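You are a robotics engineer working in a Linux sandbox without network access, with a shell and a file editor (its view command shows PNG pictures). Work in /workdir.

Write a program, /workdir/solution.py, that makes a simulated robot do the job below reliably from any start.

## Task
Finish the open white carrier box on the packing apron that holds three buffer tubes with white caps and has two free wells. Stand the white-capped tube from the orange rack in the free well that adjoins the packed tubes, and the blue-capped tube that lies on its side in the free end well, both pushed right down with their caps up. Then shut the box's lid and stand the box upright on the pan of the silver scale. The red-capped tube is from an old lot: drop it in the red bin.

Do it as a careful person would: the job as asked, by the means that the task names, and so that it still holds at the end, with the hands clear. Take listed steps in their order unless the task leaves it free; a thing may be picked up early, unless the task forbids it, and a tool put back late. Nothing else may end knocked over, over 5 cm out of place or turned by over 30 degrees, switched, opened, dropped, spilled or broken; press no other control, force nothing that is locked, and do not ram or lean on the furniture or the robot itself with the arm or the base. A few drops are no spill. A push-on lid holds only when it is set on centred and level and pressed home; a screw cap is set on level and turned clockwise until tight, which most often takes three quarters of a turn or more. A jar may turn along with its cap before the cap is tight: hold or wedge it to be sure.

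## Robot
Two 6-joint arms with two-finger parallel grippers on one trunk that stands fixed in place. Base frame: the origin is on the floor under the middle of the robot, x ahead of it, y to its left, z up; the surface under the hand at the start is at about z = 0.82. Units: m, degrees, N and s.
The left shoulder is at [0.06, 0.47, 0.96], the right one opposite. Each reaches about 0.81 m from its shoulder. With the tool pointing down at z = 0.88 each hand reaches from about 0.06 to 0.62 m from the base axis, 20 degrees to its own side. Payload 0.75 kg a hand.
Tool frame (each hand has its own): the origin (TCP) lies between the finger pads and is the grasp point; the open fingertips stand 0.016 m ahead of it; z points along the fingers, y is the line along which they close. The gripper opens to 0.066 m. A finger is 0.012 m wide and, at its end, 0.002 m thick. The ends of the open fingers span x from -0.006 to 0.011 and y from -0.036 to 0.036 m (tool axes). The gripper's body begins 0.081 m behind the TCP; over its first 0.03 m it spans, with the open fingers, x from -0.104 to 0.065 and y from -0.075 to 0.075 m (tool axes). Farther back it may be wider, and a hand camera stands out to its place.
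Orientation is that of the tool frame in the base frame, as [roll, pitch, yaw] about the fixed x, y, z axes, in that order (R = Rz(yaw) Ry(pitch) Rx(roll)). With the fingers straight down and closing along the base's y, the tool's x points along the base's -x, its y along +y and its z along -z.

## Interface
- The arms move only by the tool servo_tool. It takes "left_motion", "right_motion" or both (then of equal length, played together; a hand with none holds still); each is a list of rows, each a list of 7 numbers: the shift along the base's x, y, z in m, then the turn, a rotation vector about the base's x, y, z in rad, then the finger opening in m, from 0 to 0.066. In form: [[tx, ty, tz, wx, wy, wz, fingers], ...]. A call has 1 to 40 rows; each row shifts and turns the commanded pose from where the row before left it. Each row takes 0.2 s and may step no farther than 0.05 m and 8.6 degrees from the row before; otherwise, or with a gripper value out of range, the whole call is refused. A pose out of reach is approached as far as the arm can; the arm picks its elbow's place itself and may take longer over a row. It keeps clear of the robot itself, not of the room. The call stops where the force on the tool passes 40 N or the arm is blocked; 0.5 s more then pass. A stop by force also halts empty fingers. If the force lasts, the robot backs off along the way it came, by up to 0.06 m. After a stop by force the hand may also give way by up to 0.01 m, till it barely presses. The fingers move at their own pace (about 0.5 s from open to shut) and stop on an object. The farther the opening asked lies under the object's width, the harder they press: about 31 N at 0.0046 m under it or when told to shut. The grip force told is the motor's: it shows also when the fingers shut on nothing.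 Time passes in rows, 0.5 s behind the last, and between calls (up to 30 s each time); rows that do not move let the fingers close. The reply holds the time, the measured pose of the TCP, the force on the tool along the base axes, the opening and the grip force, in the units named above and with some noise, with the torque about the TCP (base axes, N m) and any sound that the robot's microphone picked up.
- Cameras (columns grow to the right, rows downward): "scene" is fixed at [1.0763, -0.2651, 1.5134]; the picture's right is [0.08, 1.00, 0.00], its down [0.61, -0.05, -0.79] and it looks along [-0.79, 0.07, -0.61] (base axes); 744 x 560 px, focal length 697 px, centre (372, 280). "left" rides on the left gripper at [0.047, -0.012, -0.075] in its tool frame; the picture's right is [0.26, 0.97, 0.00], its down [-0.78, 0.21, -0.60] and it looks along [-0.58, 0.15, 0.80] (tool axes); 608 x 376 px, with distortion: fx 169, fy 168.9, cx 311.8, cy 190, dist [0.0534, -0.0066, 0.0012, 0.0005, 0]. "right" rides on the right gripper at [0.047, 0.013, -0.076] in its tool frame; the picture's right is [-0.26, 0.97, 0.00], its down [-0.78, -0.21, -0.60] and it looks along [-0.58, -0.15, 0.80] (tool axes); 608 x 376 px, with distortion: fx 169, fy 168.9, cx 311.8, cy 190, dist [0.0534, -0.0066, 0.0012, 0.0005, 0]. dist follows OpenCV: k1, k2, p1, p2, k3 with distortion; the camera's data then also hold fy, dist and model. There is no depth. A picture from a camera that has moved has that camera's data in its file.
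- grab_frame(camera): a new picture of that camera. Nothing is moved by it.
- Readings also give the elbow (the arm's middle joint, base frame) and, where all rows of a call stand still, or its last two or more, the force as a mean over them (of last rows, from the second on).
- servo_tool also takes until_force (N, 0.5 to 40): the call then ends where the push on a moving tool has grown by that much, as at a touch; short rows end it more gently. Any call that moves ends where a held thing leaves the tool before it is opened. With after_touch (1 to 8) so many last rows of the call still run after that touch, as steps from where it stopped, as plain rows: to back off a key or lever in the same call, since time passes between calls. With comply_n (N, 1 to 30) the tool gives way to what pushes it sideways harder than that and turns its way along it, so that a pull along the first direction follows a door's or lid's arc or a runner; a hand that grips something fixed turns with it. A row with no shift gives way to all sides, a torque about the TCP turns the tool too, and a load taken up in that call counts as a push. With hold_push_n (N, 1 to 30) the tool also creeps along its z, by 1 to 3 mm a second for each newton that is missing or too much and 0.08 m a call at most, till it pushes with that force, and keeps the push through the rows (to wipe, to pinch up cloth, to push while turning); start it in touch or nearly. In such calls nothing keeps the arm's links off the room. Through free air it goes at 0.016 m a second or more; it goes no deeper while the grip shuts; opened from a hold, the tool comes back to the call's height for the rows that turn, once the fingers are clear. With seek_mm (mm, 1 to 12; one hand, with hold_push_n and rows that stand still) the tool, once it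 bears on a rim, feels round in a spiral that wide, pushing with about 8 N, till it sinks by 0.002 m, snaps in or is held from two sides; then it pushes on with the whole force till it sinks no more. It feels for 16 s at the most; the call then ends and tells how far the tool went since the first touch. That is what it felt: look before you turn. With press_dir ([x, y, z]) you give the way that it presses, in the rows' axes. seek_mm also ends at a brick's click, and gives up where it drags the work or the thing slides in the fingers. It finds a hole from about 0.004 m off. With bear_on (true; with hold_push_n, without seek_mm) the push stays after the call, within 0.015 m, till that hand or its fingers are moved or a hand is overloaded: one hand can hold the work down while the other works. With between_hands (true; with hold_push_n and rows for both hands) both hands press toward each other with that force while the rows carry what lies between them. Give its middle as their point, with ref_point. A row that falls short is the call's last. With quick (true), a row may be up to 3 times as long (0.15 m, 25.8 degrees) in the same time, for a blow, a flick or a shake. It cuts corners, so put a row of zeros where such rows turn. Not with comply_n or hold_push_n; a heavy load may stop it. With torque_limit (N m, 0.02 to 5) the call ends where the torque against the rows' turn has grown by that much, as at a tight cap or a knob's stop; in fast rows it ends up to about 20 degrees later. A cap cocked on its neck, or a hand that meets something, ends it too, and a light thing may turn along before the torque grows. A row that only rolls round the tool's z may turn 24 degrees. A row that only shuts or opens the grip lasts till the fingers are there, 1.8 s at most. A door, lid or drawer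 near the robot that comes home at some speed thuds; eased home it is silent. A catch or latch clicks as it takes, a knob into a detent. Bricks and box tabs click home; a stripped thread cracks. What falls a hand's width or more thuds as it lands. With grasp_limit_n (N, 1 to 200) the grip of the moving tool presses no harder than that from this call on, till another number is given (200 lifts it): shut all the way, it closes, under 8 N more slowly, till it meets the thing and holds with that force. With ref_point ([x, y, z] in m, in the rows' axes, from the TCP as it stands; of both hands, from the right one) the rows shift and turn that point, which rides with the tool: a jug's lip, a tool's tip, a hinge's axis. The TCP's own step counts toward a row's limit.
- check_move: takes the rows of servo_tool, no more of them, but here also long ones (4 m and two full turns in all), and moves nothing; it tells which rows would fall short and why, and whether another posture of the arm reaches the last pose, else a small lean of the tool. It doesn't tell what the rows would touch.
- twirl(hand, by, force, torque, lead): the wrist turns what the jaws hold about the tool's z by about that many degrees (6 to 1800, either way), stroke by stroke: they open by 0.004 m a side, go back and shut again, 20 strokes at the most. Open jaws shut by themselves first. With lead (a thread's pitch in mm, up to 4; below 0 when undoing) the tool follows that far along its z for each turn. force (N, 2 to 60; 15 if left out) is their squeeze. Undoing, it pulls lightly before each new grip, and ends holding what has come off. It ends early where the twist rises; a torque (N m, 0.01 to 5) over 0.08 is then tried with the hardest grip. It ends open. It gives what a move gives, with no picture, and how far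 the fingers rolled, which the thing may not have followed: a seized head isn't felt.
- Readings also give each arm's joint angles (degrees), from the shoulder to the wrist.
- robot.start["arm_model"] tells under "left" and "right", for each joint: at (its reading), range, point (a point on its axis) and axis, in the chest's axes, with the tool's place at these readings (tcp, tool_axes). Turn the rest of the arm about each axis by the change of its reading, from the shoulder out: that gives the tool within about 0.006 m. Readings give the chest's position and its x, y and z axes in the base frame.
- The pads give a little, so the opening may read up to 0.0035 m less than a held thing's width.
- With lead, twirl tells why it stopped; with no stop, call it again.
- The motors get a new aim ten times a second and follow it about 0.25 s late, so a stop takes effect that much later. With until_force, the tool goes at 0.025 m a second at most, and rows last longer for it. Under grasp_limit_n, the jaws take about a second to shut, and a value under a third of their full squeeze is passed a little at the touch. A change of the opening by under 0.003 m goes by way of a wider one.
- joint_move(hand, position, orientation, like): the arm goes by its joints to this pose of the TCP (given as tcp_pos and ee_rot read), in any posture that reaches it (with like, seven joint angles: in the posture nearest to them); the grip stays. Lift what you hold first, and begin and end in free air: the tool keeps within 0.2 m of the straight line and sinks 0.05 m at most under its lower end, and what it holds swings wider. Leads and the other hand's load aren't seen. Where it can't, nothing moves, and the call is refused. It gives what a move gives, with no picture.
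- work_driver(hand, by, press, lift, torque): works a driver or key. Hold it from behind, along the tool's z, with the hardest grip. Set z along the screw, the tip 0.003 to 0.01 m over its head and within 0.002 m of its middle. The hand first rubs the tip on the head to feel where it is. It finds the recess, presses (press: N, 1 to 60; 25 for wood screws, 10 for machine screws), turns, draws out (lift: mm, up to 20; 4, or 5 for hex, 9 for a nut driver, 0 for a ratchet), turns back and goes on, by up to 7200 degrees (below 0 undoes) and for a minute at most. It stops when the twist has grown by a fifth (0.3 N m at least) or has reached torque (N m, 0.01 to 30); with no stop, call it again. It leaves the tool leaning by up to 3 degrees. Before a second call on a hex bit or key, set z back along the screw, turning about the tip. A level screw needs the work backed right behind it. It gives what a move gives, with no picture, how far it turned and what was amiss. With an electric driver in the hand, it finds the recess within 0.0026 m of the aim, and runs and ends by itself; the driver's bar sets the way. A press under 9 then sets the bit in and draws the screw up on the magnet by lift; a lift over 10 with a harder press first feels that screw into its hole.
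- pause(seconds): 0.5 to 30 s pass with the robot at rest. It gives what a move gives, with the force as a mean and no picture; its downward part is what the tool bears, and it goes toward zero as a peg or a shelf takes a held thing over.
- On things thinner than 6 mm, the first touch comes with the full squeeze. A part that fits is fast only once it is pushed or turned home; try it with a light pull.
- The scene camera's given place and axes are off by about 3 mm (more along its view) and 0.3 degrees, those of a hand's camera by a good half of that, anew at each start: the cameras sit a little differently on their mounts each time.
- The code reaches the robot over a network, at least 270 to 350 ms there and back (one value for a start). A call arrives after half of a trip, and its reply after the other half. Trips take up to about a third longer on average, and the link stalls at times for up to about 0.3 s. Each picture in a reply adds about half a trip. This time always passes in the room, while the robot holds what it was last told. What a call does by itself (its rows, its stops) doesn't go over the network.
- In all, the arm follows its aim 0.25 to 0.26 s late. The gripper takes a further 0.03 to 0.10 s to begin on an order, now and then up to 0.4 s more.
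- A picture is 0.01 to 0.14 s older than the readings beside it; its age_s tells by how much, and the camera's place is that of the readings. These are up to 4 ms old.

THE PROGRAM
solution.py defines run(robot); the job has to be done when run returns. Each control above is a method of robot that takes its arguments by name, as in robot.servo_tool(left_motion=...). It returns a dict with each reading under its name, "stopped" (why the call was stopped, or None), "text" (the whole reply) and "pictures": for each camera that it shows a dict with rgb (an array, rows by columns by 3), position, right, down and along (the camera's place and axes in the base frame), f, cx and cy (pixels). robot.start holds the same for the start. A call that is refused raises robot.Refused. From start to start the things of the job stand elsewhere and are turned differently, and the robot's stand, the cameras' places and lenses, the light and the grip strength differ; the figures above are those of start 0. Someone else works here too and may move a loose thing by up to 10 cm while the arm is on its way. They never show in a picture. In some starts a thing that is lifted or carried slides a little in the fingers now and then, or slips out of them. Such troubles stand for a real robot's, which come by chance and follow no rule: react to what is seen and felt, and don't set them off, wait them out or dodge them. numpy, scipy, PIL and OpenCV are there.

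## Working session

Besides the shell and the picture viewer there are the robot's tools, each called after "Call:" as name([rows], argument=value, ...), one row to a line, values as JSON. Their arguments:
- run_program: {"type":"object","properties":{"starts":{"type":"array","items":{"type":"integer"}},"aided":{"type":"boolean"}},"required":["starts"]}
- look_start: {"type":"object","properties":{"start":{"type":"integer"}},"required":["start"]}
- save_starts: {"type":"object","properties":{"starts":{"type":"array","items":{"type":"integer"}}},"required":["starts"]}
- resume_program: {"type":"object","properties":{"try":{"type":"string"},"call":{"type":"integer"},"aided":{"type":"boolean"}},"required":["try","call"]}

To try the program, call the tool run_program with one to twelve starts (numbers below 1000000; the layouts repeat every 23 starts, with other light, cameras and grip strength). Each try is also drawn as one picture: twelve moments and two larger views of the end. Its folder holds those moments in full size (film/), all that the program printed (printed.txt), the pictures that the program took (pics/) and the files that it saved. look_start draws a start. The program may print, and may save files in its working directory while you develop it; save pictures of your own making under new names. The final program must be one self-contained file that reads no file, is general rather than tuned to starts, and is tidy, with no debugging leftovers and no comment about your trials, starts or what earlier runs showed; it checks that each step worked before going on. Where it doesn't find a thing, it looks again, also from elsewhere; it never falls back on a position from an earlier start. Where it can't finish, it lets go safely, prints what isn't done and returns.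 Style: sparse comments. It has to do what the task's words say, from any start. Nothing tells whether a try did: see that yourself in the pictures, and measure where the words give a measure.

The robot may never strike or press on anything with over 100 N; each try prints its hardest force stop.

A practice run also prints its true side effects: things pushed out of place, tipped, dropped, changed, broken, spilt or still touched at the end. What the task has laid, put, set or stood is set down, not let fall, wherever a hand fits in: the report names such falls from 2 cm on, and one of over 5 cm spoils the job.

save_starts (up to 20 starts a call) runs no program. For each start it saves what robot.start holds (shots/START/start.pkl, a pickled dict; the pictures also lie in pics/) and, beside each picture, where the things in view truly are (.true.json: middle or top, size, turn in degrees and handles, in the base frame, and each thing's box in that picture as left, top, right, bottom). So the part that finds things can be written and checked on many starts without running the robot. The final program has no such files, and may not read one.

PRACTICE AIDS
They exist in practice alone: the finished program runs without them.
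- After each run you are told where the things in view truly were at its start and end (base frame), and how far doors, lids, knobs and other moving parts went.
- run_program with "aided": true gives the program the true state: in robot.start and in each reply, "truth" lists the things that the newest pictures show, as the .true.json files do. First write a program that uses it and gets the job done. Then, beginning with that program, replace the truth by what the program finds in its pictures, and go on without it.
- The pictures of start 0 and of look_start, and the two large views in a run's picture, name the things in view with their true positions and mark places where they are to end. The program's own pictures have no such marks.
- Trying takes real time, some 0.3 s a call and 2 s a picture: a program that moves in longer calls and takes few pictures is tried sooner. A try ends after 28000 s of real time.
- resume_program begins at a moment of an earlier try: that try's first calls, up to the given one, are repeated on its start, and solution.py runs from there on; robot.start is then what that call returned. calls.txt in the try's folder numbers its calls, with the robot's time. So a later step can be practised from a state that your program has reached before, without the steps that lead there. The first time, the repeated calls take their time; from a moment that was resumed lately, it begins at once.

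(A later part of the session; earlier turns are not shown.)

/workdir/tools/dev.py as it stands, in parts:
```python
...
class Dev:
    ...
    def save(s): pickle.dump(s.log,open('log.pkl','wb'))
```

```bash
cd /workdir; cat parts/g_job.py
```

```text
# ---------------------------------------------------------------- the job

GRIP, FINGERTIP, WAIST = np.array([3.3, 0, 11]) * MM, np.array([3.3, 0, 16]) * MM, -0.018 * Z
WELLS = {WHITE_TUBE: -PITCH * Y, BLUE_TUBE: -2 * PITCH * Y}
BESIDE = -0.025 * X  # from its well to where a held tube shows clear of the packed caps
SLIP = spread([0.002, 0.3 * MM, 0.002], [1.5, 6, 0.01])
REGRASP = 5  # the cost of having to set a thing down and take it anew
NUDGED = [standing(0.003, 3)]
# A slanted tube dips a side of its tip into the well and slides home: the tip's offset along the well's diagonal
# and its height over the mouth (mm), and the share of the slant that is left.
ENTRY = [(0.6, -1.5, 1), (-1.6, -3, 0.7), (-0.3, -5, 0)]
# Folding the lid with the fingers astride the box: the front fingertip's x and z in the box's frame (mm),
# the hand's tilt over the box (degrees), the opening (mm), and the steps taken to get there.
FOLD = [(-8.5, 47.5, 0, 25, 0), (-8.5, 46, 32, 25, 3), (-15.5, 49, 32, 25, 1), (-21.5, 49, 32, 25, 1),
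        (-21.5, 34, 32, 25, 2)]


class Job(Scout):
    def holder(self, name):
        return next((arm for arm in self.arms.values() if arm.load == name), None)

    def check_on(self, arm, name, least=0.36, wider=NUDGED):
        """Looks at a thing with a hand's camera; it must be where it was, or else the rack that it stands in."""
        view = self.survey(arm.side, name)
        if not (self.see(view, name, least, wider) or (name == BOX and self.lid <= 45 and self.dazzled(view))):
            if self.world.parent[name] != RACK:
                raise Lost(name)
            if not self.see(view, RACK, 0.33):
                raise Lost(RACK)

    def confirm(self, name, views, least):
        """A larger thing must be where it was, in a view that should show half of it, or else in the first."""
        views = [view for view in views if self.in_sight(view, name, 0.5)] or views[:1]
        if not any([self.see(view, name, least, [standing(0.005, 3)]) for view in views]):
            raise Lost(name)

    # ------------------------------------------------------------ picking a tube up

    def grasps(self, name):
        """Ways to take a tube: a cost, the lean from its axis if by the cap, the tool's axes, the point gripped."""
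        axis = self.world.pose(name).R[:, 2]
        if axis[2] > 0.7:
            return [(0, lean, aligning(Z, axis) @ tool_axes(head, lean), 0 * Z)
                    for lean, head in product((35, 45, 55), range(-180, 180, 10))]
        by_cap = [(0, lean, tool_axes(heading(-axis), 90 - lean, 180), 0 * Z) for lean in (62, 66, 70, 76, 83)]
        by_waist = [((lean / 40) ** 2 + (skew / 15) ** 2, None, tool_axes(heading(axis) + skew, lean, roll), WAIST)
                    for skew, lean, roll in product((0, 20, -20, 38, -38), range(-45, 46, 15), (0, 180))]
        return by_waist + by_cap * (name in WELLS)

    def onward_cost(self, arm, name, lean):
        """How awkward it will be to deliver a tube that is taken with this lean."""
        if name == RED_TUBE:
            ways = self.ways_to_bin(arm)
        else:
            ways = self.ways_in(arm, name, Pose(GRIP, tool_axes(0, lean).T)) if lean else []
        return min([REGRASP] + [way[0] for way in ways])

    def plan_pick(self, name):
        tube, options = self.world.pose(name), []
        for arm in self.free_arms():
            distance, onward = self.surroundings(arm, [name]), {}
            for (cost, lean, R, point), (opening, cramped) in product(self.grasps(name), ((0.028, 0), (0.02, 1))):
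                goal, back = holding(R, tube @ point, GRIP), unit(Z - R[:, 2])
                cost += cramped + self.cost(arm, goal, distance, finger_points(opening), 0.004, 0.06 * back)
                if cost < np.inf:
                    if lean not in onward:
                        onward[lean] = self.onward_cost(arm, name, lean)
                    options.append((cost + onward[lean], arm, R, point, back, opening))
        return cheapest(options, f"take the {name}", 30)

    def pick(self, name):
        arm, R, point, back, opening = self.plan_pick(name)
        self.park(self.other(arm))
        planned = self.world.pose(name)
        lying = planned.R[2, 2] < 0.7

        def at(way):
            tube = self.world.pose(name)
            turned = about(Z, lying * (heading(tube.R[:, 2]) - heading(planned.R[:, 2])))
            return holding(turned @ R, tube @ point + way * back, GRIP)

        self.travel(arm, at(0.06), 0.045)
        self.check_on(arm, name, 0.22, [level_spread(planned, [0.003, 0.003, 0.2 * MM], [0.2, 0.2, 5])] * int(lying))
        for way in (0.025, 0.009):
            arm.move(at(way), 0.01, opening=opening)
            self.check_on(arm, name, 0.22, ())
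        arm.settle(at(0.004 * lying), 1.1 * MM, GRIP)
        if lying:
            arm.move(at(-0.0015), 0.003, free=False)
        if not 0.006 < arm.grip(0, grasp_limit_n=200) < 0.016:
            arm.grip(opening)
            arm.move(at(0.05), 0.01)
            raise Lost(name)
        held = self.world.between(name, arm.side)[0]
        note('gripped', arm.width, fmt(held.p))
        pinched = Pose(held.p * (1, 0, 1), aligning(held.R[:, 2], held.R[:, 2] * (1, 0, 1)) @ held.R)
        pinched.R = np.c_[np.cross(Y, pinched.R[:, 2]), Y, pinched.R[:, 2]]
        self.world.put(name, pinched, spread([0.001, 0.3 * MM, 0.001], [1, 2.5, 0.01]), arm.side)
        arm.move(arm.tool.shifted((0.025 if lying else 0.035) * Z), 0.007)
        self.see(self.survey(arm.side), name, 0.3, [SLIP])
        note('held', fmt(self.world.value[name].p), angle(self.world.value[name].R[:, 2], -Z))
        return arm

    # ------------------------------------------------------------ standing it in its well

    def over_well(self, name, held, head, height, aside=0.0, slant=0.0):
        """The tool's pose that has the held tube's tip at a height over its well, the cap a little off the lid."""
        R = tool_axes(head, angle(held.R[:, 2], -Z))
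        R = aligning(R @ held.R[:, 2], (-0.05 - 0.08 * slant, -0.11 * slant, 1)) @ R
        return self.world.pose(BOX) @ holding(R, WELLS[name] + aside + height * Z, held @ TIP)

    @staticmethod
    def below_cap(held):
        """How much lower than by its cap a tube is held."""
        return max(-(held.inv @ GRIP)[2] - 0.001, 0)

    def ways_in(self, arm, name, held):
        if self.below_cap(held) > 0.008:
            return []
        distance, tips = self.surroundings(arm, [name]), finger_points(0.016)

        def cost(head):
            places = (0.031, 0 * Z, 0), (0.031, 0 * Z, 1), (0.062, BESIDE, 1)
            return max(self.cost(arm, self.over_well(name, held, head, *place), distance, tips, 0) for place in places)

        return [(cost(head) + (head / 70) ** 2, head) for head in range(-60, 61, 10)]

    def post_watcher(self, arm, postures, target, across):
        """Puts the hand's camera where it sees the target from the side of the other hand's heading."""
        distance = self.surroundings(arm, others=postures, depth=max(NEAR_SIDE, target[0] + 0.08))
        tips, options = finger_points(OPEN), []
        for swing, dip in product((-120, -100, -80, -60, 60, 80, 100, 120), (25, 37, 50)):
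            if abs(wrap(across + swing - self.world.pose(BOX).yaw)) < 102:
                for roll, far in product((180, 135, -135, 90, -90, 0), (0.125, 0.16, 0.2, 0.26)):
                    goal = self.eyeing(arm, target, far, across + swing, dip, roll)
                    cost = ((abs(swing) - 90) / 50) ** 2 + ((dip - 45) / 25) ** 2 + 10 * (far - 0.125)
                    options.append((cost + self.cost(arm, goal, distance, tips, 0.015), goal, swing, dip, roll, far))
        self.travel(arm, cheapest(options, "watch the box")[0], OPEN)
        self.survey(arm.side)

    def track(self, name, sources, slip=0.01):
        """Looks at the box and the held tube; gives the tip's place over its well, and which views show the tube."""
        self.world.blur(BOX, standing(0.3 * MM, 0.3))
        self.world.blur(name, slip * SLIP)
        views = [self.look(source) for source in sources]
        if not any(self.see_together(views, BOX, NUDGED[0])):
            arm, height = self.holder(name), (self.world.pose(name) @ TIP)[2] - BENCH
            arm.move(arm.tool.shifted((HEADROOM - height) * Z), 0.008)
            raise Lost(BOX)
        seen = self.see_together(views, name, 4 * SLIP, 0.08) if slip > 0.1 else [self.see(v, name) for v in views]
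        tube = self.world.between(name, BOX)[0]
        note('tip', fmt(tube @ TIP - WELLS[name]), np.degrees(tube.R[:2, 2]).round(1), 'held', fmt(self.world.value[name].p), TRUTH(self, '', self.world.pose(name) @ (-0.019 * Z)), STATE(self))
        return tube @ TIP - WELLS[name], seen

    def insert(self, arm, name):
        head, = cheapest(self.ways_in(arm, name, self.world.value[name]), f"put the {name} in", 20)
        watcher, diagonal = self.other(arm), (X + Y) * MM

        def at(height, aside=0 * Z, slant=1.0):
            return self.over_well(name, self.world.value[name], head, height, aside, slant)

        self.park(watcher)
        self.travel(arm, at(0.09, BESIDE), clear=0.025)
        self.track(name, [arm.side])
        arm.move(at(0.068, BESIDE), 0.008)
        self.track(name, [arm.side])
        box, sources = self.world.pose(BOX), [arm.side, "scene"]
        with suppress(Unreachable):
            postures = [q for q in (arm.q, arm.joints(at(0.062)), arm.joints(at(0.024, slant=0))) if q is not None]
            self.post_watcher(watcher, postures, box @ (WELLS[name] + 0.052 * Z), box.yaw + head)
            sources = [watcher.side, arm.side]
        for attempt in range(12):
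            offset = about(Z, 137 * attempt - 49) @ X * 0.5 * MM * np.sqrt(max(attempt - 1, 0))
            aim = offset + ENTRY[0][0] * diagonal
            arm.move(at(0.062, BESIDE), 0.008)
            seen = self.track(name, sources, 0.3)[1]
            if not (seen[0] or (any(seen) and attempt > 1)):
                continue
            for height in (0.06, 0.046):
                arm.move(at(height, aim), 0.006)
                self.track(name, sources, 0.02)
            arm.move(at(0.041, aim), 0.005)
            for _ in range(3):
                arm.settle(at(WELL_MOUTH + 0.0045, aim), np.array([0.4, 0.4, 1.2]) * MM, self.world.value[name] @ TIP)
                if np.abs(self.track(name, sources)[0] - aim)[:2].max() < 0.55 * MM:
                    break
            for aside, height, slant in ENTRY:
                arm.move(at(WELL_MOUTH + height * MM, offset + aside * diagonal, slant), 0.0015, free=False)
            if self.track(name, sources)[0][2] < WELL_MOUTH - 0.0015:
                arm.move(at(0.019 + self.below_cap(self.world.value[name]), slant=0), 0.003)
                if (self.world.between(name, BOX)[0] @ TIP)[2] < WELL_MOUTH - 0.004:
                    break
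            arm.move(at(0.062), 0.008)
        else:
            raise Failed(f"the {name} does not go into its well")
        note('IN after', attempt + 1)
        arm.grip(0.0165)
        self.assume_in_well(name)
        arm.move(arm.tool.shifted(0.03 * Z - 0.025 * about(Z, box.yaw + head) @ X), 0.008)

    def assume_in_well(self, name):
        self.world.put(name, Pose(WELLS[name] + WELL_FLOOR * Z - TIP), spread([0.4 * MM, 0.4 * MM, 0.001], 1), BOX)

    def face_box(self, steep):
        box = self.world.pose(BOX)
        return self.peer(box @ (0.045 * Z), 0.15, BOX, NEAR_SIDE + 0.02, steep=steep, facing=box.yaw)

    def view_box(self, steep):
        view = self.face_box(steep)
        if not self.see(view, BOX, 0.35, NUDGED):
            raise Lost(BOX)
        return view

    def seated(self, name):
        """Whether a tube's cap shows in its well, level with the others."""
        view = self.view_box(60)
        top = ring(CAP / 2 * Z, 6.2 * MM, -1, 24, channel=CAPS[name] or GREY)
        found = self.match(view, name, lambda eye: top, spread([0, 0, 0.003], 0))
        middle, proud = found.pose @ (CAP / 2 * Z)[None], found.pose.minus(self.world.pose(name))[2]
        tint = view.contrast(middle, 0.012, BLUE, rank=6)[0]
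        coloured = CAPS[name] and not view.glares(view.project(middle))[0]
        note('SEATED', '%.2f tint %.2f proud %.1f' % (found.merit, tint, proud / MM), TRUTH(self, '', self.world.pose(name) @ (-0.019 * Z)), STATE(self))
        return proud < 0.005 and (tint > 0.12 if coloured else found.merit > 0.35 and tint < 0.3)

    def pack(self, name):
        self.need(BOX, name)
        if self.world.parent[name] != BOX:
            self.insert(self.holder(name) or self.pick(name), name)
        if not self.seated(name):
            self.press(*self.lid_hand(), WELLS[name] + 0.046 * Z, 0.09)
            if not self.seated(name):
                raise Lost(name)
        self.packed += 1
        self.world.forget(name)

    # ------------------------------------------------------------ shutting the lid

    def astride(self, R, x, z, tilt, opening):
        tilted = about(Y, -tilt)
        middle = np.array([x, 0, z]) + tilted @ X * opening / 2
        return self.world.pose(BOX) @ holding(tilted @ R, middle * MM, FINGERTIP)

    def lid_hand(self):
        """The arm, and its tool's axes in the box's frame, that best gets astride the box."""
        options = []
        for arm in self.free_arms():
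            distance, tips = self.surroundings(arm, [BOX, *WELLS]), finger_points(FOLD[0][3] * MM)
            for head, lean in product((90, -90), (0, 12, -12, 24)):
                R = tool_axes(head, lean)
                ends = [self.astride(R, *key[:4]) for key in (FOLD[0], FOLD[-1])]
                cost = sum(self.cost(arm, goal, distance, tips, 0.003) for goal in ends)
                options.append((cost + (lean / 40) ** 2, arm, R))
        return cheapest(options, "get at the lid", 20)

    def fold(self, arm, R):
        """One finger braces the box's front while the other brings the lid over and tucks it in."""
        self.park(self.other(arm))
        self.travel(arm, self.astride(R, -23, 100, 0, 66), OPEN)
        self.check_on(arm, BOX)
        arm.move(self.astride(R, -23, 75, 0, 66))
        self.check_on(arm, BOX)
        arm.move(self.astride(R, -20, 43, 0, 58), 0.008, opening=0.058)
        self.see(self.look(arm.side), BOX, wider=NUDGED)
        arm.move(self.astride(R, -18, 47.5, 0, 44), 0.002, opening=0.044)
        arm.settle(self.astride(R, -18, 47.5, 0, 44), 1.2 * MM, FINGERTIP)
        for opening in (39, 34, 29.5, 25):
            arm.grip(opening * MM)
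            FOLDING(self, arm, np.array([4 - opening / 2, 47.5, 0, opening]))
        for before, after in zip(FOLD, FOLD[1:]):
            for key in np.linspace(before[:4], after[:4], after[4] + 1)[1:]:
                arm.move(self.astride(R, *key), 0.002, opening=key[3] * MM)
                FOLDING(self, arm, key)
        note('folded', self.state.get('heard'))
        arm.move(self.astride(R, -21.5, 58, 32, 25), 0.005)
        arm.move(self.astride(R, -21.5, 76, 0, 50), 0.01, opening=0.05)
        view, pushed = self.look(arm.side), standing(0.007, 5)
        if self.dazzled(view):
            view = self.face_box(45)
        self.gauge_lid(view, (0, 70, 110, 145), pushed)
        if not self.see(view, BOX, 0.3, [pushed]):
            raise Lost(BOX)

    def press(self, arm, R, point, start):
        """Pushes the shut fingertips down from a height to a point in the box's frame."""
        def at(height):
            return self.world.pose(BOX) @ holding(R, point * (1, 1, 0) + height * Z, FINGERTIP)

        self.park(self.other(arm))
        self.travel(arm, at(start + 0.015), 0.04, 0.02)
        self.check_on(arm, BOX, 0.3)
        arm.move(at(start + 0.004), 0.005, opening=0.0)
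        arm.settle(at(start), 0.001, FINGERTIP)
        arm.move(at(point[2]), 0.002, free=False)
        note('pressed', fmt(self.world.between(arm.side, BOX)[0] @ FINGERTIP), arm.value('ft_force'))
        arm.move(at(start + 0.022), 0.008)

    def gauge_lid(self, view, angles, loose=0.0, favour=0.0):
        """Takes the lid to stand at that one of the angles which suits a view best; the first may be favoured."""
        merits = [self.match(view, BOX, box_shape(min(self.packed, 4), lid), loose).merit for lid in angles]
        note('LID', np.round(merits, 2), STATE(self))
        merits[0] += favour
        self.lid = angles[np.argmax(merits)]

    def shut(self):
        self.need(BOX)
        for attempt in range(4):
            arm, R = self.lid_hand()
            if self.lid > 45:
                self.fold(arm, R)
            if self.lid <= 45:
                self.press(arm, R, np.array([-4.5, 0, 46]) * MM, 0.058)
                self.gauge_lid(self.view_box(30), (0, 12, 120), favour=0.02 * attempt)
                if self.lid == 0:
                    return
        raise Failed("the lid does not stay shut")

    # ------------------------------------------------------------ standing the box on the scale

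    def on_pan(self, held, yaw, height):
        return self.world.pose(SCALE) @ flat(*(PAN + height * Z), yaw) @ held.inv

    def ways_to_pan(self, arm, held):
        distance, tips = self.surroundings(arm, [BOX]), finger_points(0.04)
        return [(self.cost(arm, self.on_pan(held, yaw, 0), distance, tips, 0.003) + (wrap(2 * yaw) / 80) ** 2, yaw)
                for yaw in (0, 10, -10, 20, -20, 180, 170, -170)]

    def lift_box(self):
        box, options = self.world.pose(BOX), []
        for arm in self.free_arms():
            distance = self.surroundings(arm, [BOX])
            for head, lean, roll in product((90, -90), (0, 15, 25, 35, 45), (0, 180)):
                grasp = holding(tool_axes(head, lean, roll), 0.032 * Z, GRIP)
                back = unit(0.4 * Z - grasp.R[:, 2])
                cost = self.cost(arm, box @ grasp, distance, finger_points(0.04), 0.003, box.R @ back * 0.075)
                if cost < np.inf:
                    onward = min(REGRASP, min(self.ways_to_pan(arm, grasp.inv))[0])
                    options.append((cost + onward + (lean / 60) ** 2, arm, grasp, back))
        arm, grasp, back = cheapest(options, "carry the box", 20)
        self.park(self.other(arm))
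        self.travel(arm, self.world.pose(BOX) @ grasp.shifted(0.075 * back), 0.05)
        self.check_on(arm, BOX, 0.3)
        arm.move(self.world.pose(BOX) @ grasp.shifted(0.04 * back), 0.01, opening=0.04)
        self.check_on(arm, BOX, 0.3)
        arm.move(self.world.pose(BOX) @ grasp, 0.006)
        arm.settle(self.world.pose(BOX) @ grasp, 0.001, GRIP)
        arm.grip(0, grasp_limit_n=20)
        if not 0.016 < arm.grip(0) < 0.026:
            arm.grip(0.05)
            arm.move(arm.tool.shifted(0.06 * Z), 0.01)
            raise Lost(BOX)
        self.world.attach(BOX, arm.side, spread(0.5 * MM, 1))
        arm.move(arm.tool.shifted(0.012 * Z), 0.004)
        return arm

    def put_on_pan(self, arm):
        yaw, = cheapest(self.ways_to_pan(arm, self.world.value[BOX]), "reach the scale", 20)
        self.travel(arm, self.on_pan(self.world.value[BOX], yaw, 0.012), clear=0.012)
        views = [self.look(arm.side), self.look("scene")]
        self.confirm(SCALE, views, 0.33)
        self.see(views[0], BOX, 0.4, [spread(0.002, 4)])
        note('over', STATE(self), self.world.pose(BOX).p)
        for height in (0.004, -0.003):
            arm.move(self.on_pan(self.world.value[BOX], yaw, height), 0.002, free=height > 0)
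        arm.grip(0.04)
        self.world.put(BOX, flat(*PAN, yaw), standing(0.002, 2), SCALE)
        arm.move(arm.tool.shifted(0.065 * Z), 0.008)

    def weigh(self):
        self.need(SCALE, BOX)
        if self.world.parent[BOX] != SCALE:
            arm = self.holder(BOX) or self.lift_box()
            self.put_on_pan(arm)
            if self.see(self.look(arm.side), BOX, 0.4, NUDGED):
                note('WEIGHED', STATE(self), self.world.pose(BOX).p)
                return
        view = self.peer(self.world.pose(BOX) @ (0.03 * Z), 0.17, BOX, steep=55)
        if not self.see(view, BOX, 0.33, [standing(0.006, 6)]):
            raise Lost(BOX)

    # ------------------------------------------------------------ dropping the old tube

    def ways_to_bin(self, arm):
        distance, tips, options = self.surroundings(arm, [BIN, RED_TUBE]), finger_points(0.03), []
        for head, lean, roll in product((90, -90), (0, 15), (0, 180)):
            goal = self.world.pose(BIN) @ holding(tool_axes(head, lean, roll), 0.035 * Z, GRIP)
            awkward = lean / 50 + abs(goal.yaw % 360 - 180) / 360
            options.append((self.cost(arm, goal, distance, tips, 0.003, 0.065 * Z) + awkward, goal))
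        return options

    def put_in_bin(self, arm):
        goal, = cheapest(self.ways_to_bin(arm), "reach the bin", 20)
        self.travel(arm, goal.shifted(0.065 * Z), clear=0.025)
        self.confirm(BIN, [self.look(arm.side), self.look("scene")], 0.33)
        arm.move(cheapest(self.ways_to_bin(arm), "reach the bin", 20)[0], 0.01)
        arm.grip(0.03)
        self.world.put(RED_TUBE, Pose(0.01 * Z, LYING.R), spread(0.02, 20), BIN)
        arm.move(arm.tool.shifted(0.09 * Z), 0.015)

    def discard(self):
        self.need(BIN, RED_TUBE)
        if self.world.parent[RED_TUBE] != BIN:
            arm = self.holder(RED_TUBE) or self.pick(RED_TUBE)
            self.put_in_bin(arm)
            if self.in_bin(self.look(arm.side)):
                return
        if not self.in_bin(self.peer(self.world.pose(BIN).p, 0.24)):
            raise Lost(RED_TUBE)

    def in_bin(self, view):
        """Whether something pale of a tube's size lies on the bin's red floor."""
        self.confirm(BIN, [view], 0.25)
        view.pose = self.world.pose(view.camera)
        at = view.project(self.world.pose(BIN) @ block_points((-0.038, -0.052, 0.008), (0.038, 0.057, 0.0081), 0.002))
        redness = sample(view.channels[RED], at)
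        pale = (view.sees(at) & (redness < 0.3 * np.median(redness))).sum()
        note('IN BIN', pale, len(at), view.sees(at).mean(), np.median(redness))
        return pale > 50

    # ------------------------------------------------------------ keeping at it

    def set_down(self, arm):
        """Puts what a hand holds on a free spot that both arms reach."""
        name, held, options = arm.load, self.world.value[arm.load], []
        distance, tips = self.surroundings(arm, depth=NEAR_SIDE), self.tips(arm, arm.width + 0.016)
        for x, y, yaw, flip in product((0.29, 0.35, 0.41), np.arange(-4, 5) * 0.05, range(0, 360, 45), (0, 180)):
            pose = flat(x, y, 0, yaw) @ SIGNS[name].rest @ Pose(R=about(Z, flip))
            goal = pose @ held.inv
            if goal.R[2, 2] < -0.4 and distance(goal @ tips, 0.0).min() > 0.025:
                awkward = 2 + 2 * pose.R[0] @ (-X if name == BOX else Z) + (y / 0.08) ** 2 + abs(x - 0.36) / 0.1
                options.append((self.cost(arm, goal, distance, tips, 0.025, 0.025 * Z) + awkward, goal, pose))
        goal, pose = cheapest(options, f"set the {name} down", 30)
        self.travel(arm, goal.shifted(0.025 * Z), clear=0.02)
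        arm.move(goal, 0.003)
        arm.grip(arm.width + 0.016)
        self.world.put(name, pose, level_spread(pose, [0.004, 0.004, 0.3 * MM], [0.2, 0.2, 5]))
        arm.move(goal.shifted(0.065 * Z), 0.008)

    def free_hands(self):
        for arm in self.arms.values():
            if arm.load:
                self.set_down(arm)

    def achieve(self, step, *args):
        """Does a step; what is lost on the way is looked for anew, and after other trouble it is taken up afresh."""
        for tries_left in range(6, -1, -1):
            try:
                return step(*args)
            except Failed as trouble:
                note('TROUBLE', repr(trouble), self.robot.n)
                if isinstance(trouble, Lost):
                    self.mislaid(trouble.name)
                else:
                    self.free_hands()
                if not tries_left or isinstance(trouble, Missing):
                    raise

    def mislaid(self, name):
        """A tube that was lost right over its well may have dropped into it."""
        loose = name in WELLS and self.world.parent[name] is None and self.world.knows(BOX)
        if loose and norm((self.world.between(name, BOX)[0] @ TIP - WELLS[name])[:2]) < 0.01:
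            self.assume_in_well(name)
        else:
            self.lose(name)


def run(robot):
    job, troubles = Job(RECORD(robot)), (Failed, robot.Refused, np.linalg.LinAlgError)
    carrier_steps = [("stand the white-capped tube in its well", job.pack, WHITE_TUBE),
                     ("stand the blue-capped tube in its well", job.pack, BLUE_TUBE),
                     ("shut the lid", job.shut), ("stand the box on the scale", job.weigh)]
    with suppress(*troubles):
        job.look_round()
    for steps in (carrier_steps, [("drop the red-capped tube in the bin", job.discard)]):
        try:
            while steps:
                note('STEP', steps[0][0], job.robot.n, job.state['time_s'])
                job.achieve(*steps[0][1:])
                steps.pop(0)
        except troubles as trouble:
            note('FAILED', trouble)
            print(f"Not done ({trouble}): {', '.join(step[0] for step in steps)}.")
            with suppress(*troubles):
                job.free_hands()
    with suppress(*troubles):
        job.park_both()
```

```bash
cd /workdir; for d in runs/064*; do echo "$d $(wc -l < $d/calls.txt) $(tail -1 $d/calls.txt | cut -c1-100) printed:$(wc -c < $d/printed.txt)"; done; echo; head -30 runs/064_start388/calls.txt | cut -c1-200
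```

```text
runs/064_start176 187 187 425.0 s servo_tool printed:0
runs/064_start177 207 207 487.4 s servo_tool printed:0
runs/064_start178 180 180 428.0 s servo_tool printed:0
runs/064_start179 180 180 433.4 s servo_tool printed:0
runs/064_start180 171 171 398.9 s servo_tool printed:0
runs/064_start182 189 189 416.7 s servo_tool printed:0
runs/064_start183 172 172 405.2 s servo_tool printed:0
runs/064_start184 179 179 409.3 s servo_tool printed:0
runs/064_start185 173 173 419.4 s servo_tool printed:0
runs/064_start186 191 191 467.2 s servo_tool printed:0
runs/064_start187 185 185 429.8 s servo_tool printed:0
runs/064_start388 250 250 584.7 s servo_tool printed:0

1 11.7 s servo_tool
2 14.2 s servo_tool
3 14.6 s grab_frame
4 25.0 s servo_tool
5 28.9 s servo_tool
6 29.3 s grab_frame
7 36.5 s servo_tool
8 36.8 s grab_frame
9 41.4 s servo_tool
10 41.8 s grab_frame
11 44.7 s servo_tool
12 45.0 s grab_frame
13 47.5 s servo_tool
14 47.8 s grab_frame
15 50.2 s servo_tool
16 51.9 s servo_tool
17 54.8 s servo_tool
18 55.1 s grab_frame
19 60.8 s servo_tool
20 61.2 s grab_frame
21 64.3 s servo_tool
22 64.6 s grab_frame
23 73.1 s servo_tool
24 73.5 s grab_frame
25 76.1 s servo_tool
26 76.5 s grab_frame
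27 77.1 s grab_frame
28 80.9 s servo_tool
29 81.3 s grab_frame
30 81.9 s grab_frame
```

View /workdir/runs/064_start388/film.png

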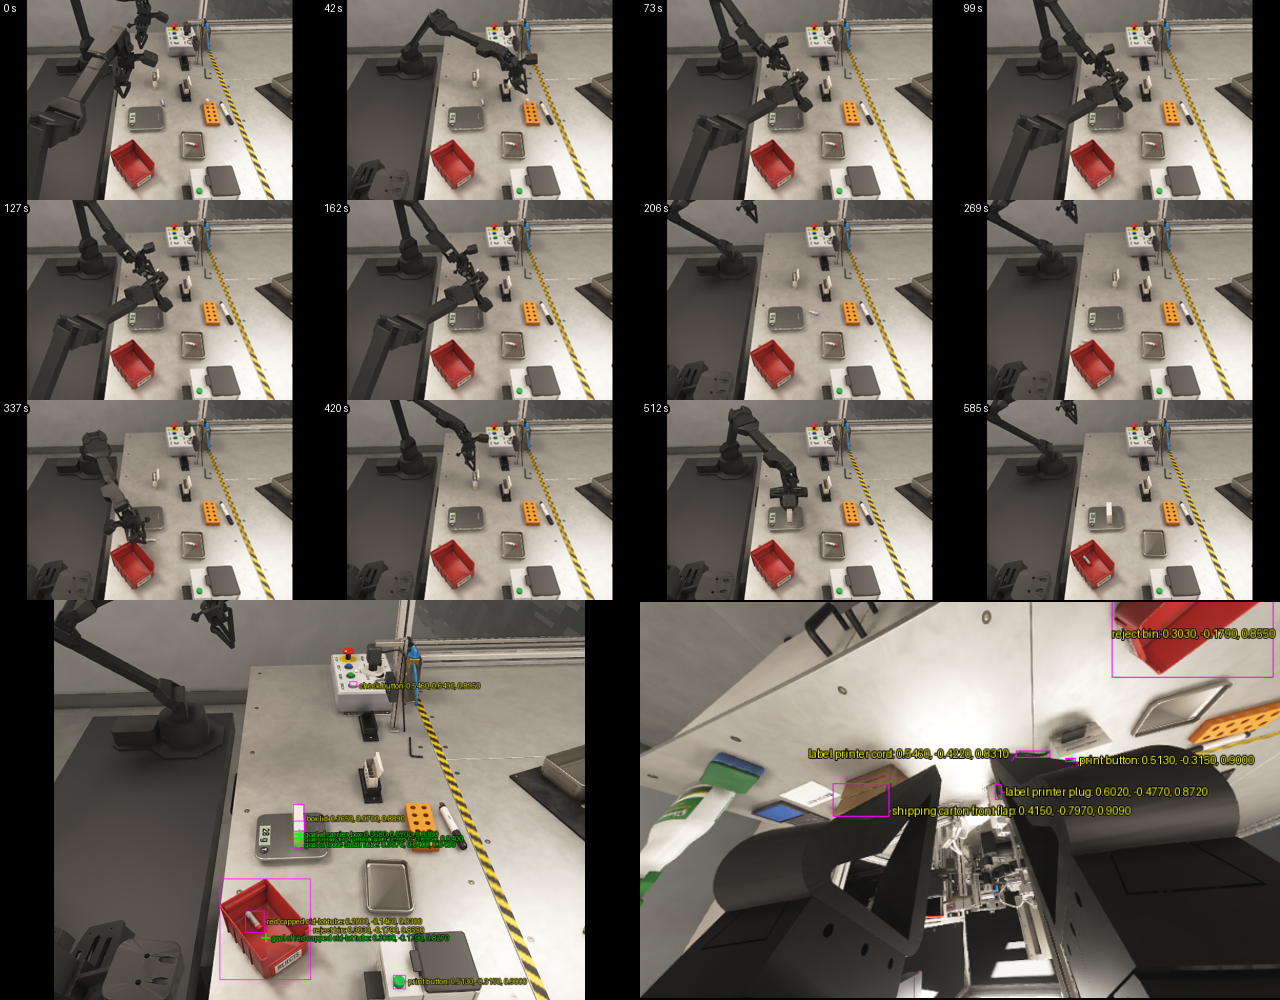

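```bash
cd /workdir; for s in 388 177 186 176 179 180; do echo "== $s"; ls runs/064_start$s/pics | grep -v json | paste -sd' ' | sed 's/\.png//g; s/\.jpg//g'; done
```

```text
== 388
000_left 000_right 000_scene 004_right 008_left 011_left 013_left 016_left 019_left 024_left 027_left 029_left 032_right 034_right 035_left 038_right 039_left 041_right 042_left 049_right 050_left 055_right 056_left 061_right 062_left 064_right 065_left 068_right 069_left 076_right 077_left 083_right 084_left 090_right 091_left 096_right 097_left 105_left 107_scene 109_left 112_left 114_left 118_right 122_left 124_left 126_left 129_left 135_left 144_right 146_right 148_right 155_right 164_left 166_left 168_left 176_left 179_left 181_left 183_right 185_right 186_left 189_right 190_left 192_right 193_left 198_right 199_left 204_right 205_left 212_left 214_left 216_left 218_left 234_left 236_left 243_left 245_left 248_left 256_left 257_scene 262_left 264_scene 266_right 268_right 270_right 272_right 281_right 283_right 284_scene 288_right
== 177
000_left 000_right 000_scene 005_right 008_scene 011_left 014_left 017_left 020_left 025_right 027_right 030_right 032_right 037_right 040_right 042_right 045_left 047_left 048_right 051_left 052_right 054_left 055_right 059_left 060_right 065_left 066_right 075_left 078_scene 081_right 083_right 087_left 091_right 094_right 096_right 098_right 104_right 106_right 109_right 111_left 113_left 114_right 117_left 118_right 120_left 121_right 128_left 129_right 131_left 132_right 137_left 138_right 141_left 142_right 144_left 145_right 148_left 149_right 152_left 153_right 157_left 158_right 167_left 169_left 171_left 174_left 191_left 194_left 200_left 203_left 205_left 212_left 213_scene 218_left 220_scene 222_right 224_right 226_right 228_right 235_right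 237_right 238_scene 242_right
== 186
000_left 000_right 000_scene 004_right 008_right 012_left 015_left 020_right 023_right 025_right 028_right 033_right 036_right 038_right 041_left 043_left 044_right 047_left 048_right 050_left 051_right 059_left 060_right 066_left 067_right 069_left 070_right 075_left 076_right 084_left 087_scene 089_left 093_right 096_right 098_right 100_right 107_right 109_right 112_right 114_left 117_left 118_right 120_left 121_right 123_left 124_right 130_left 131_right 136_left 137_right 145_left 147_left 150_left 152_left 171_left 173_left 183_left 187_right 189_right 196_right 197_scene 202_right 204_scene 206_right 208_right 210_right 212_right 218_right 220_right 221_scene 225_right
== 176
000_left 000_right 000_scene 004_left 007_left 012_right 014_right 017_right 019_right 024_right 027_right 029_right 032_left 034_left 035_right 038_left 039_right 041_left 042_right 049_left 050_right 055_left 056_right 066_left 069_scene 072_right 074_right 077_right 080_scene 082_right 085_right 087_right 089_right 096_right 099_right 101_right 104_left 106_left 107_right 109_left 110_right 113_left 114_right 120_left 121_right 126_left 127_right 136_left 138_left 141_left 143_left 162_left 164_left 174_left 177_left 179_left 188_left 189_scene 194_left 197_scene 199_right 201_right 203_right 205_right 214_right 216_right 217_scene 221_right
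== 179
000_left 000_right 000_scene 004_left 007_left 012_right 014_right 017_right 020_right 027_right 030_right 032_right 035_left 037_left 038_right 041_left 042_right 044_left 045_right 052_left 053_right 058_left 059_right 068_left 071_scene 074_right 076_right 079_right 081_scene 084_right 086_right 089_right 091_right 098_right 100_right 103_right 105_left 107_left 109_right 111_left 112_right 114_left 115_right 120_left 121_right 125_left 127_right 135_left 137_left 140_left 142_left 162_left 164_left 171_left 174_left 176_left 182_left 183_scene 188_left 191_scene 193_right 195_right 197_right 199_right 205_right 207_right 208_scene 212_right
== 180
000_left 000_right 000_scene 004_left 007_left 010_left 015_right 017_right 020_right 022_right 027_right 030_right 032_right 035_left 037_left 038_right 041_left 042_right 044_left 045_right 050_left 051_right 056_left 057_right 066_left 069_scene 072_right 074_right 077_right 079_right 085_right 088_right 090_right 093_left 095_left 096_right 098_left 099_right 102_left 103_right 110_left 111_right 115_left 116_right 125_left 128_left 130_left 132_left 150_left 152_left 159_left 163_right 165_right 173_right 174_scene 179_right 181_scene 183_right 185_right 187_right 190_right 195_right 197_right 198_scene 202_right
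```

```bash
cd /workdir; cat > /tmp/m.py <<'E'
import sys,glob
from PIL import Image,ImageDraw
out=sys.argv[1]; items=sys.argv[2:]
W,H=456,282; n=4
ims=[]
for it in items:
    s,p=it.split(':')
    f=[x for x in glob.glob(f'runs/{s}/pics/{p}*') if not x.endswith('json')][0]
    im=Image.open(f).convert('RGB').resize((W,H)); ImageDraw.Draw(im).text((4,4),it,fill=(255,255,0)); ims.append(im)
M=Image.new('RGB',(W*n,H*((len(ims)+n-1)//n)))
for i,im in enumerate(ims): M.paste(im,(i%n*W,i//n*H))
M.save(out)
E
python /tmp/m.py v/c388.png $(for p in 000_scene 107 109 112 114 118 122 124 126 129 135 144 146 148 155 164 166 168 176 179; do echo 064_start388:$p; done)
python /tmp/m.py v/c176.png $(for p in 069 072 074 077 080 082 089 096; do echo 064_start176:$p; done) $(for p in 071 074 076 079 081 084 091 098; do echo 064_start179:$p; done)
```

```text
(no output)
```

View /workdir/v/c388.png

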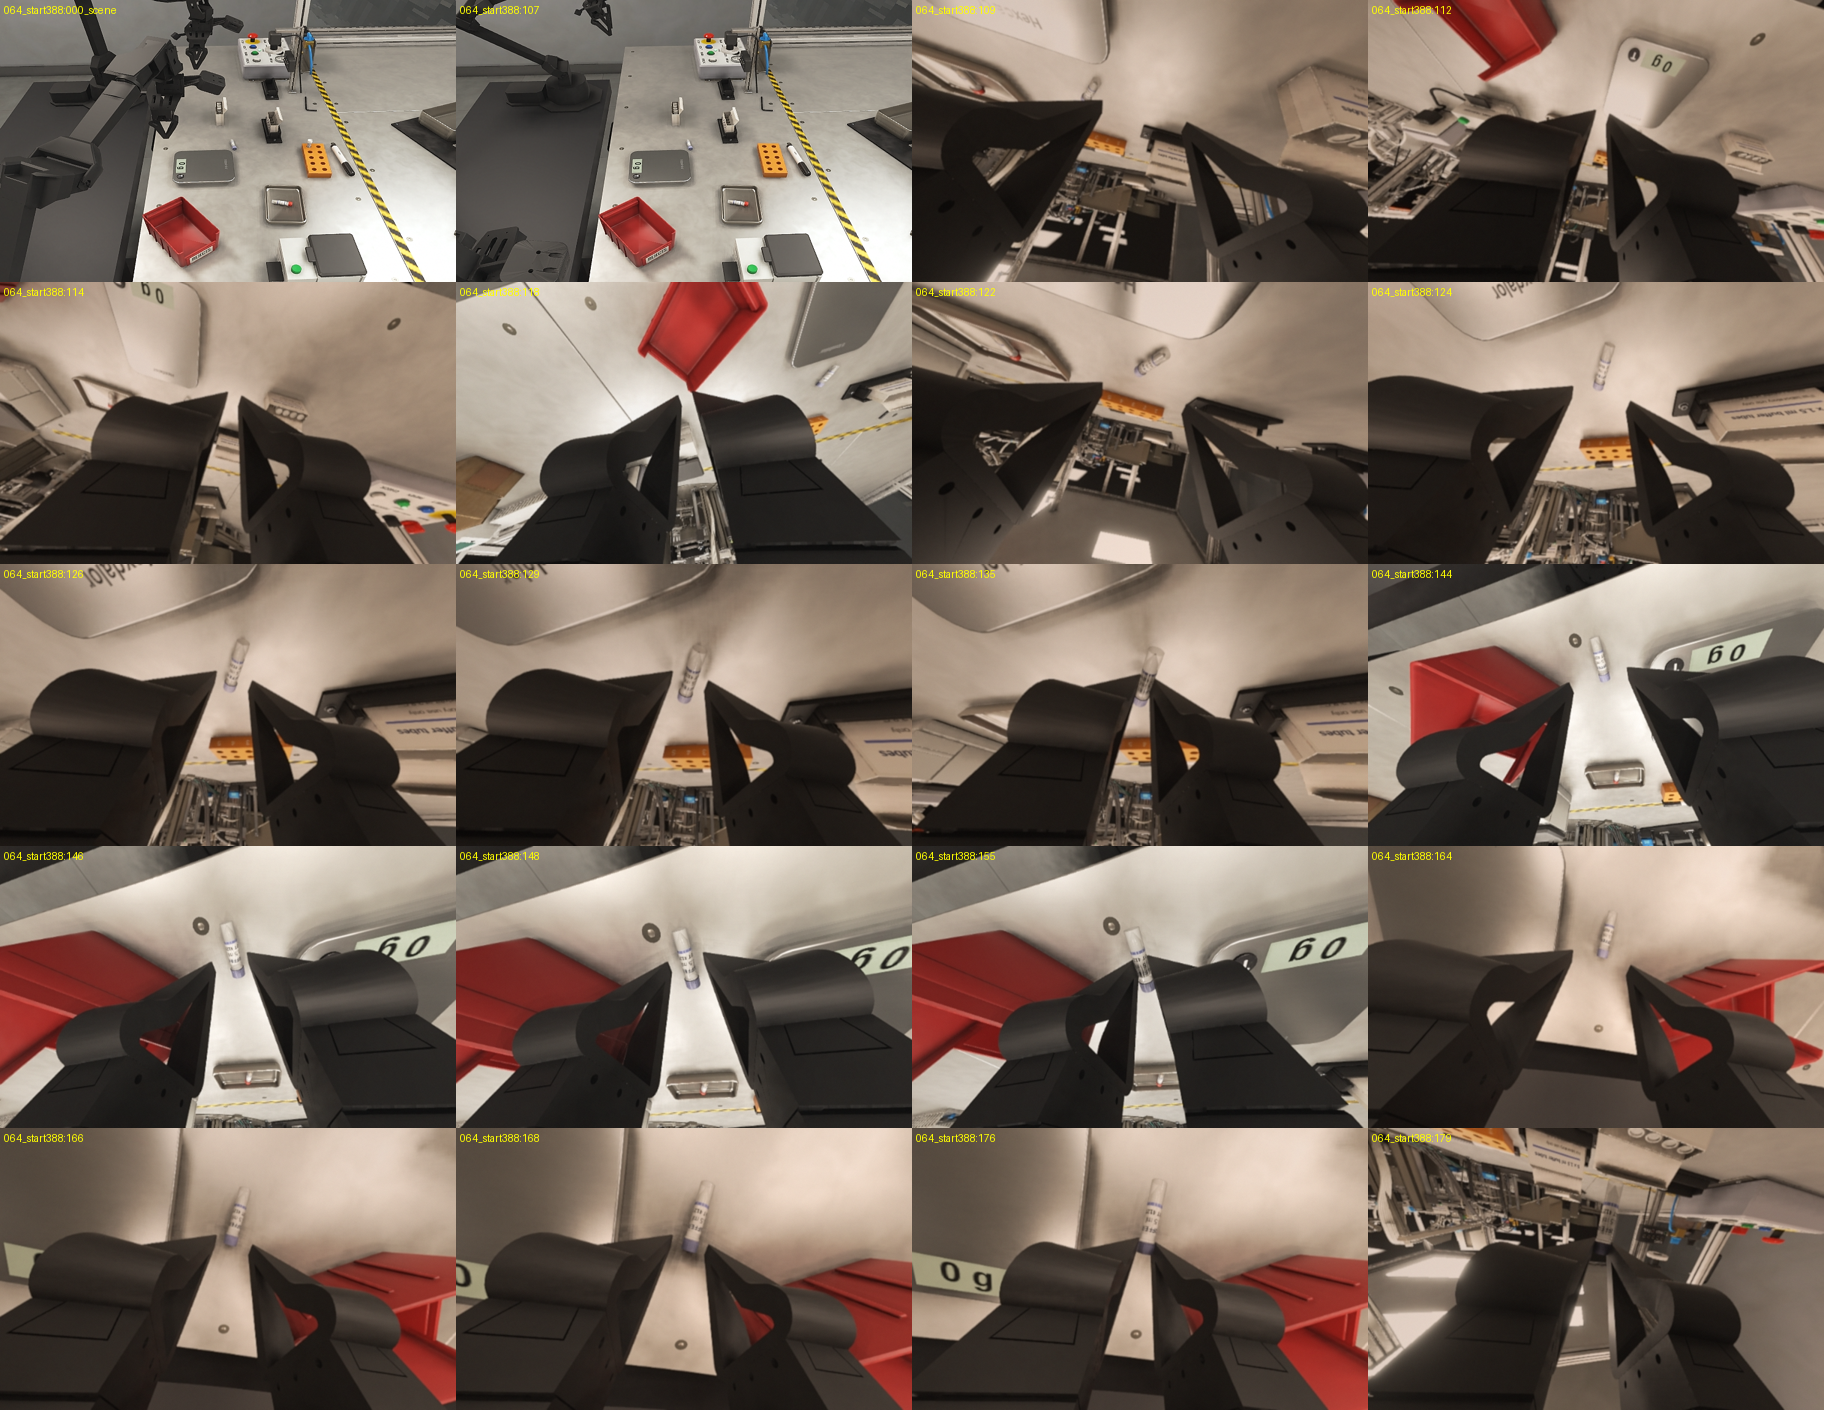

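View /workdir/v/c176.png

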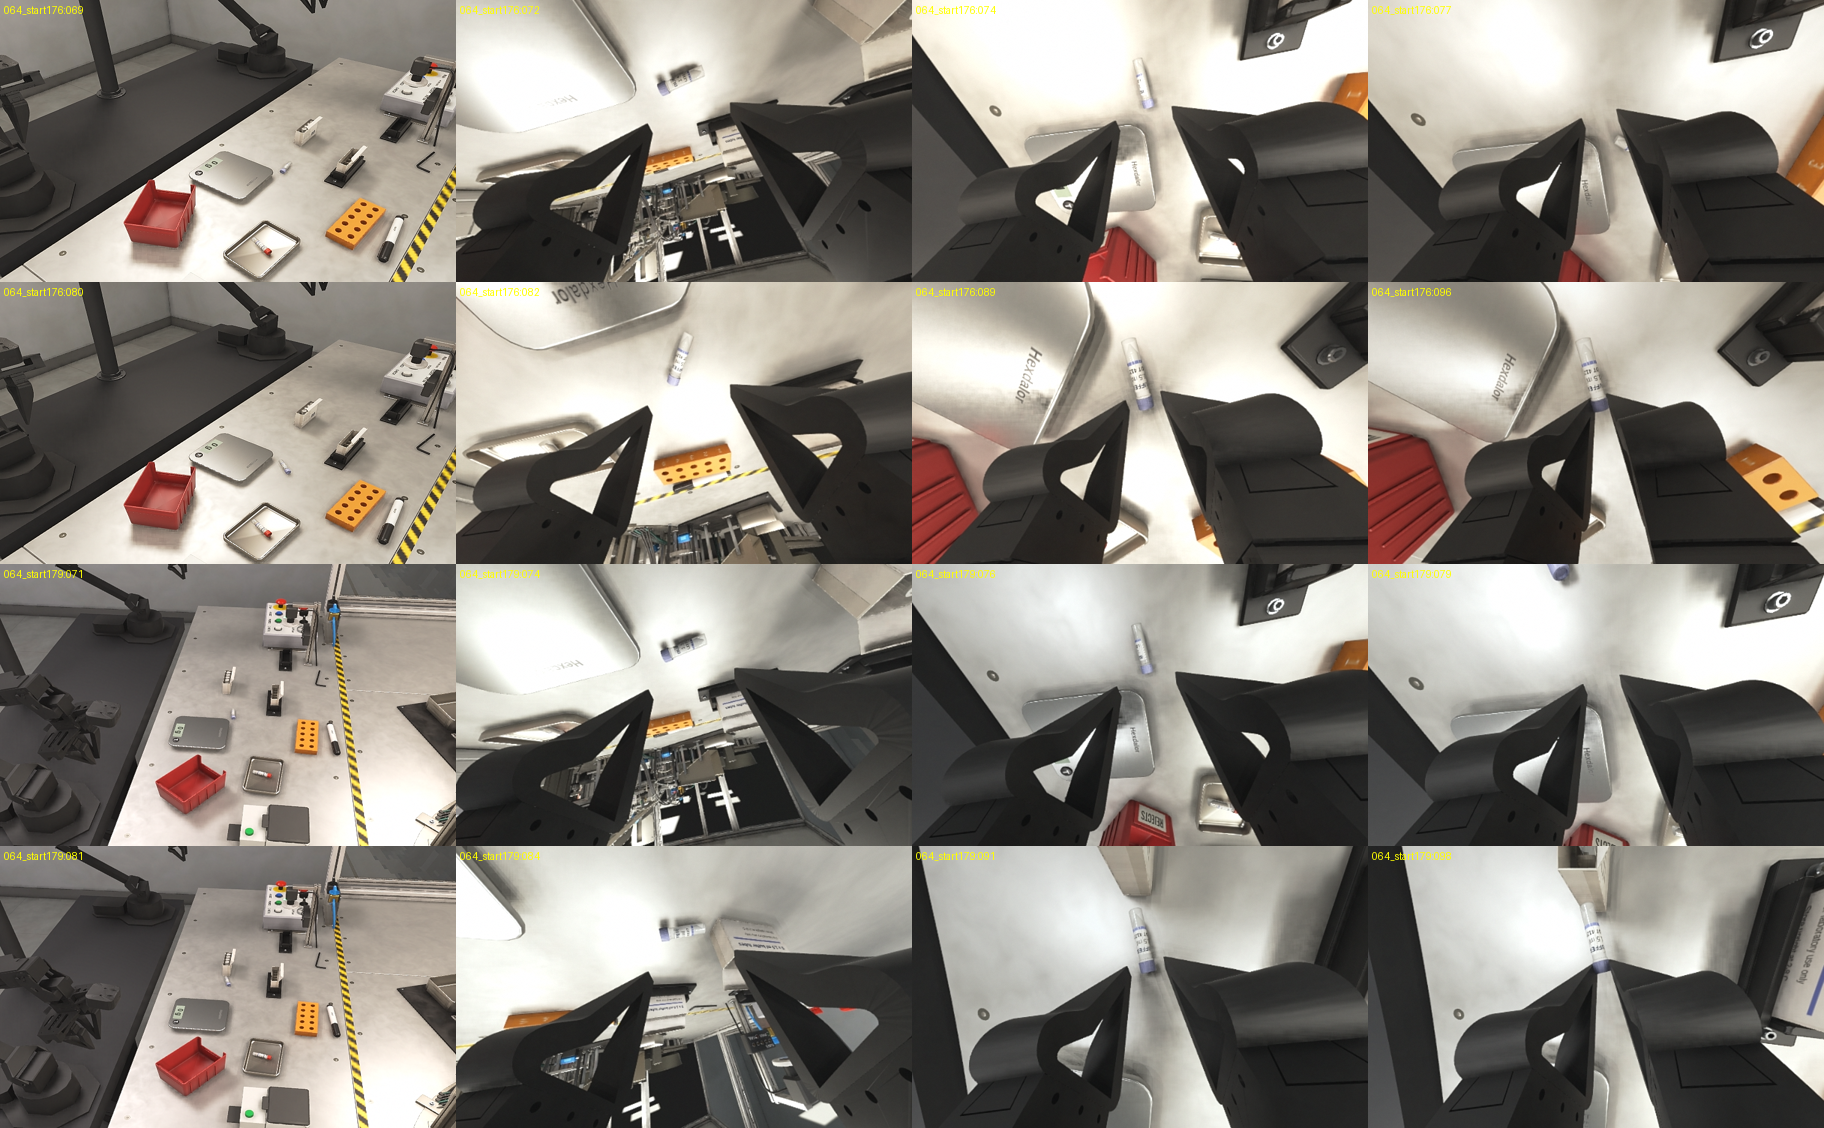

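```bash
cd /workdir; python /tmp/m.py v/c177.png $(for p in 104 111 117 120 128 131 137 141 144 148 152 157; do echo 064_start177:$p; done) $(for p in 034 041 049 055 061 068 076 083 090 096; do echo 064_start388:$p; done) 064_start388:024 064_start388:097
python /tmp/m.py v/c186.png $(for p in 033 043 050 059 066 069 075 084 107 137 171 173 183 187 196 202; do echo 064_start186:$p; done)
```

```text
(no output)
```

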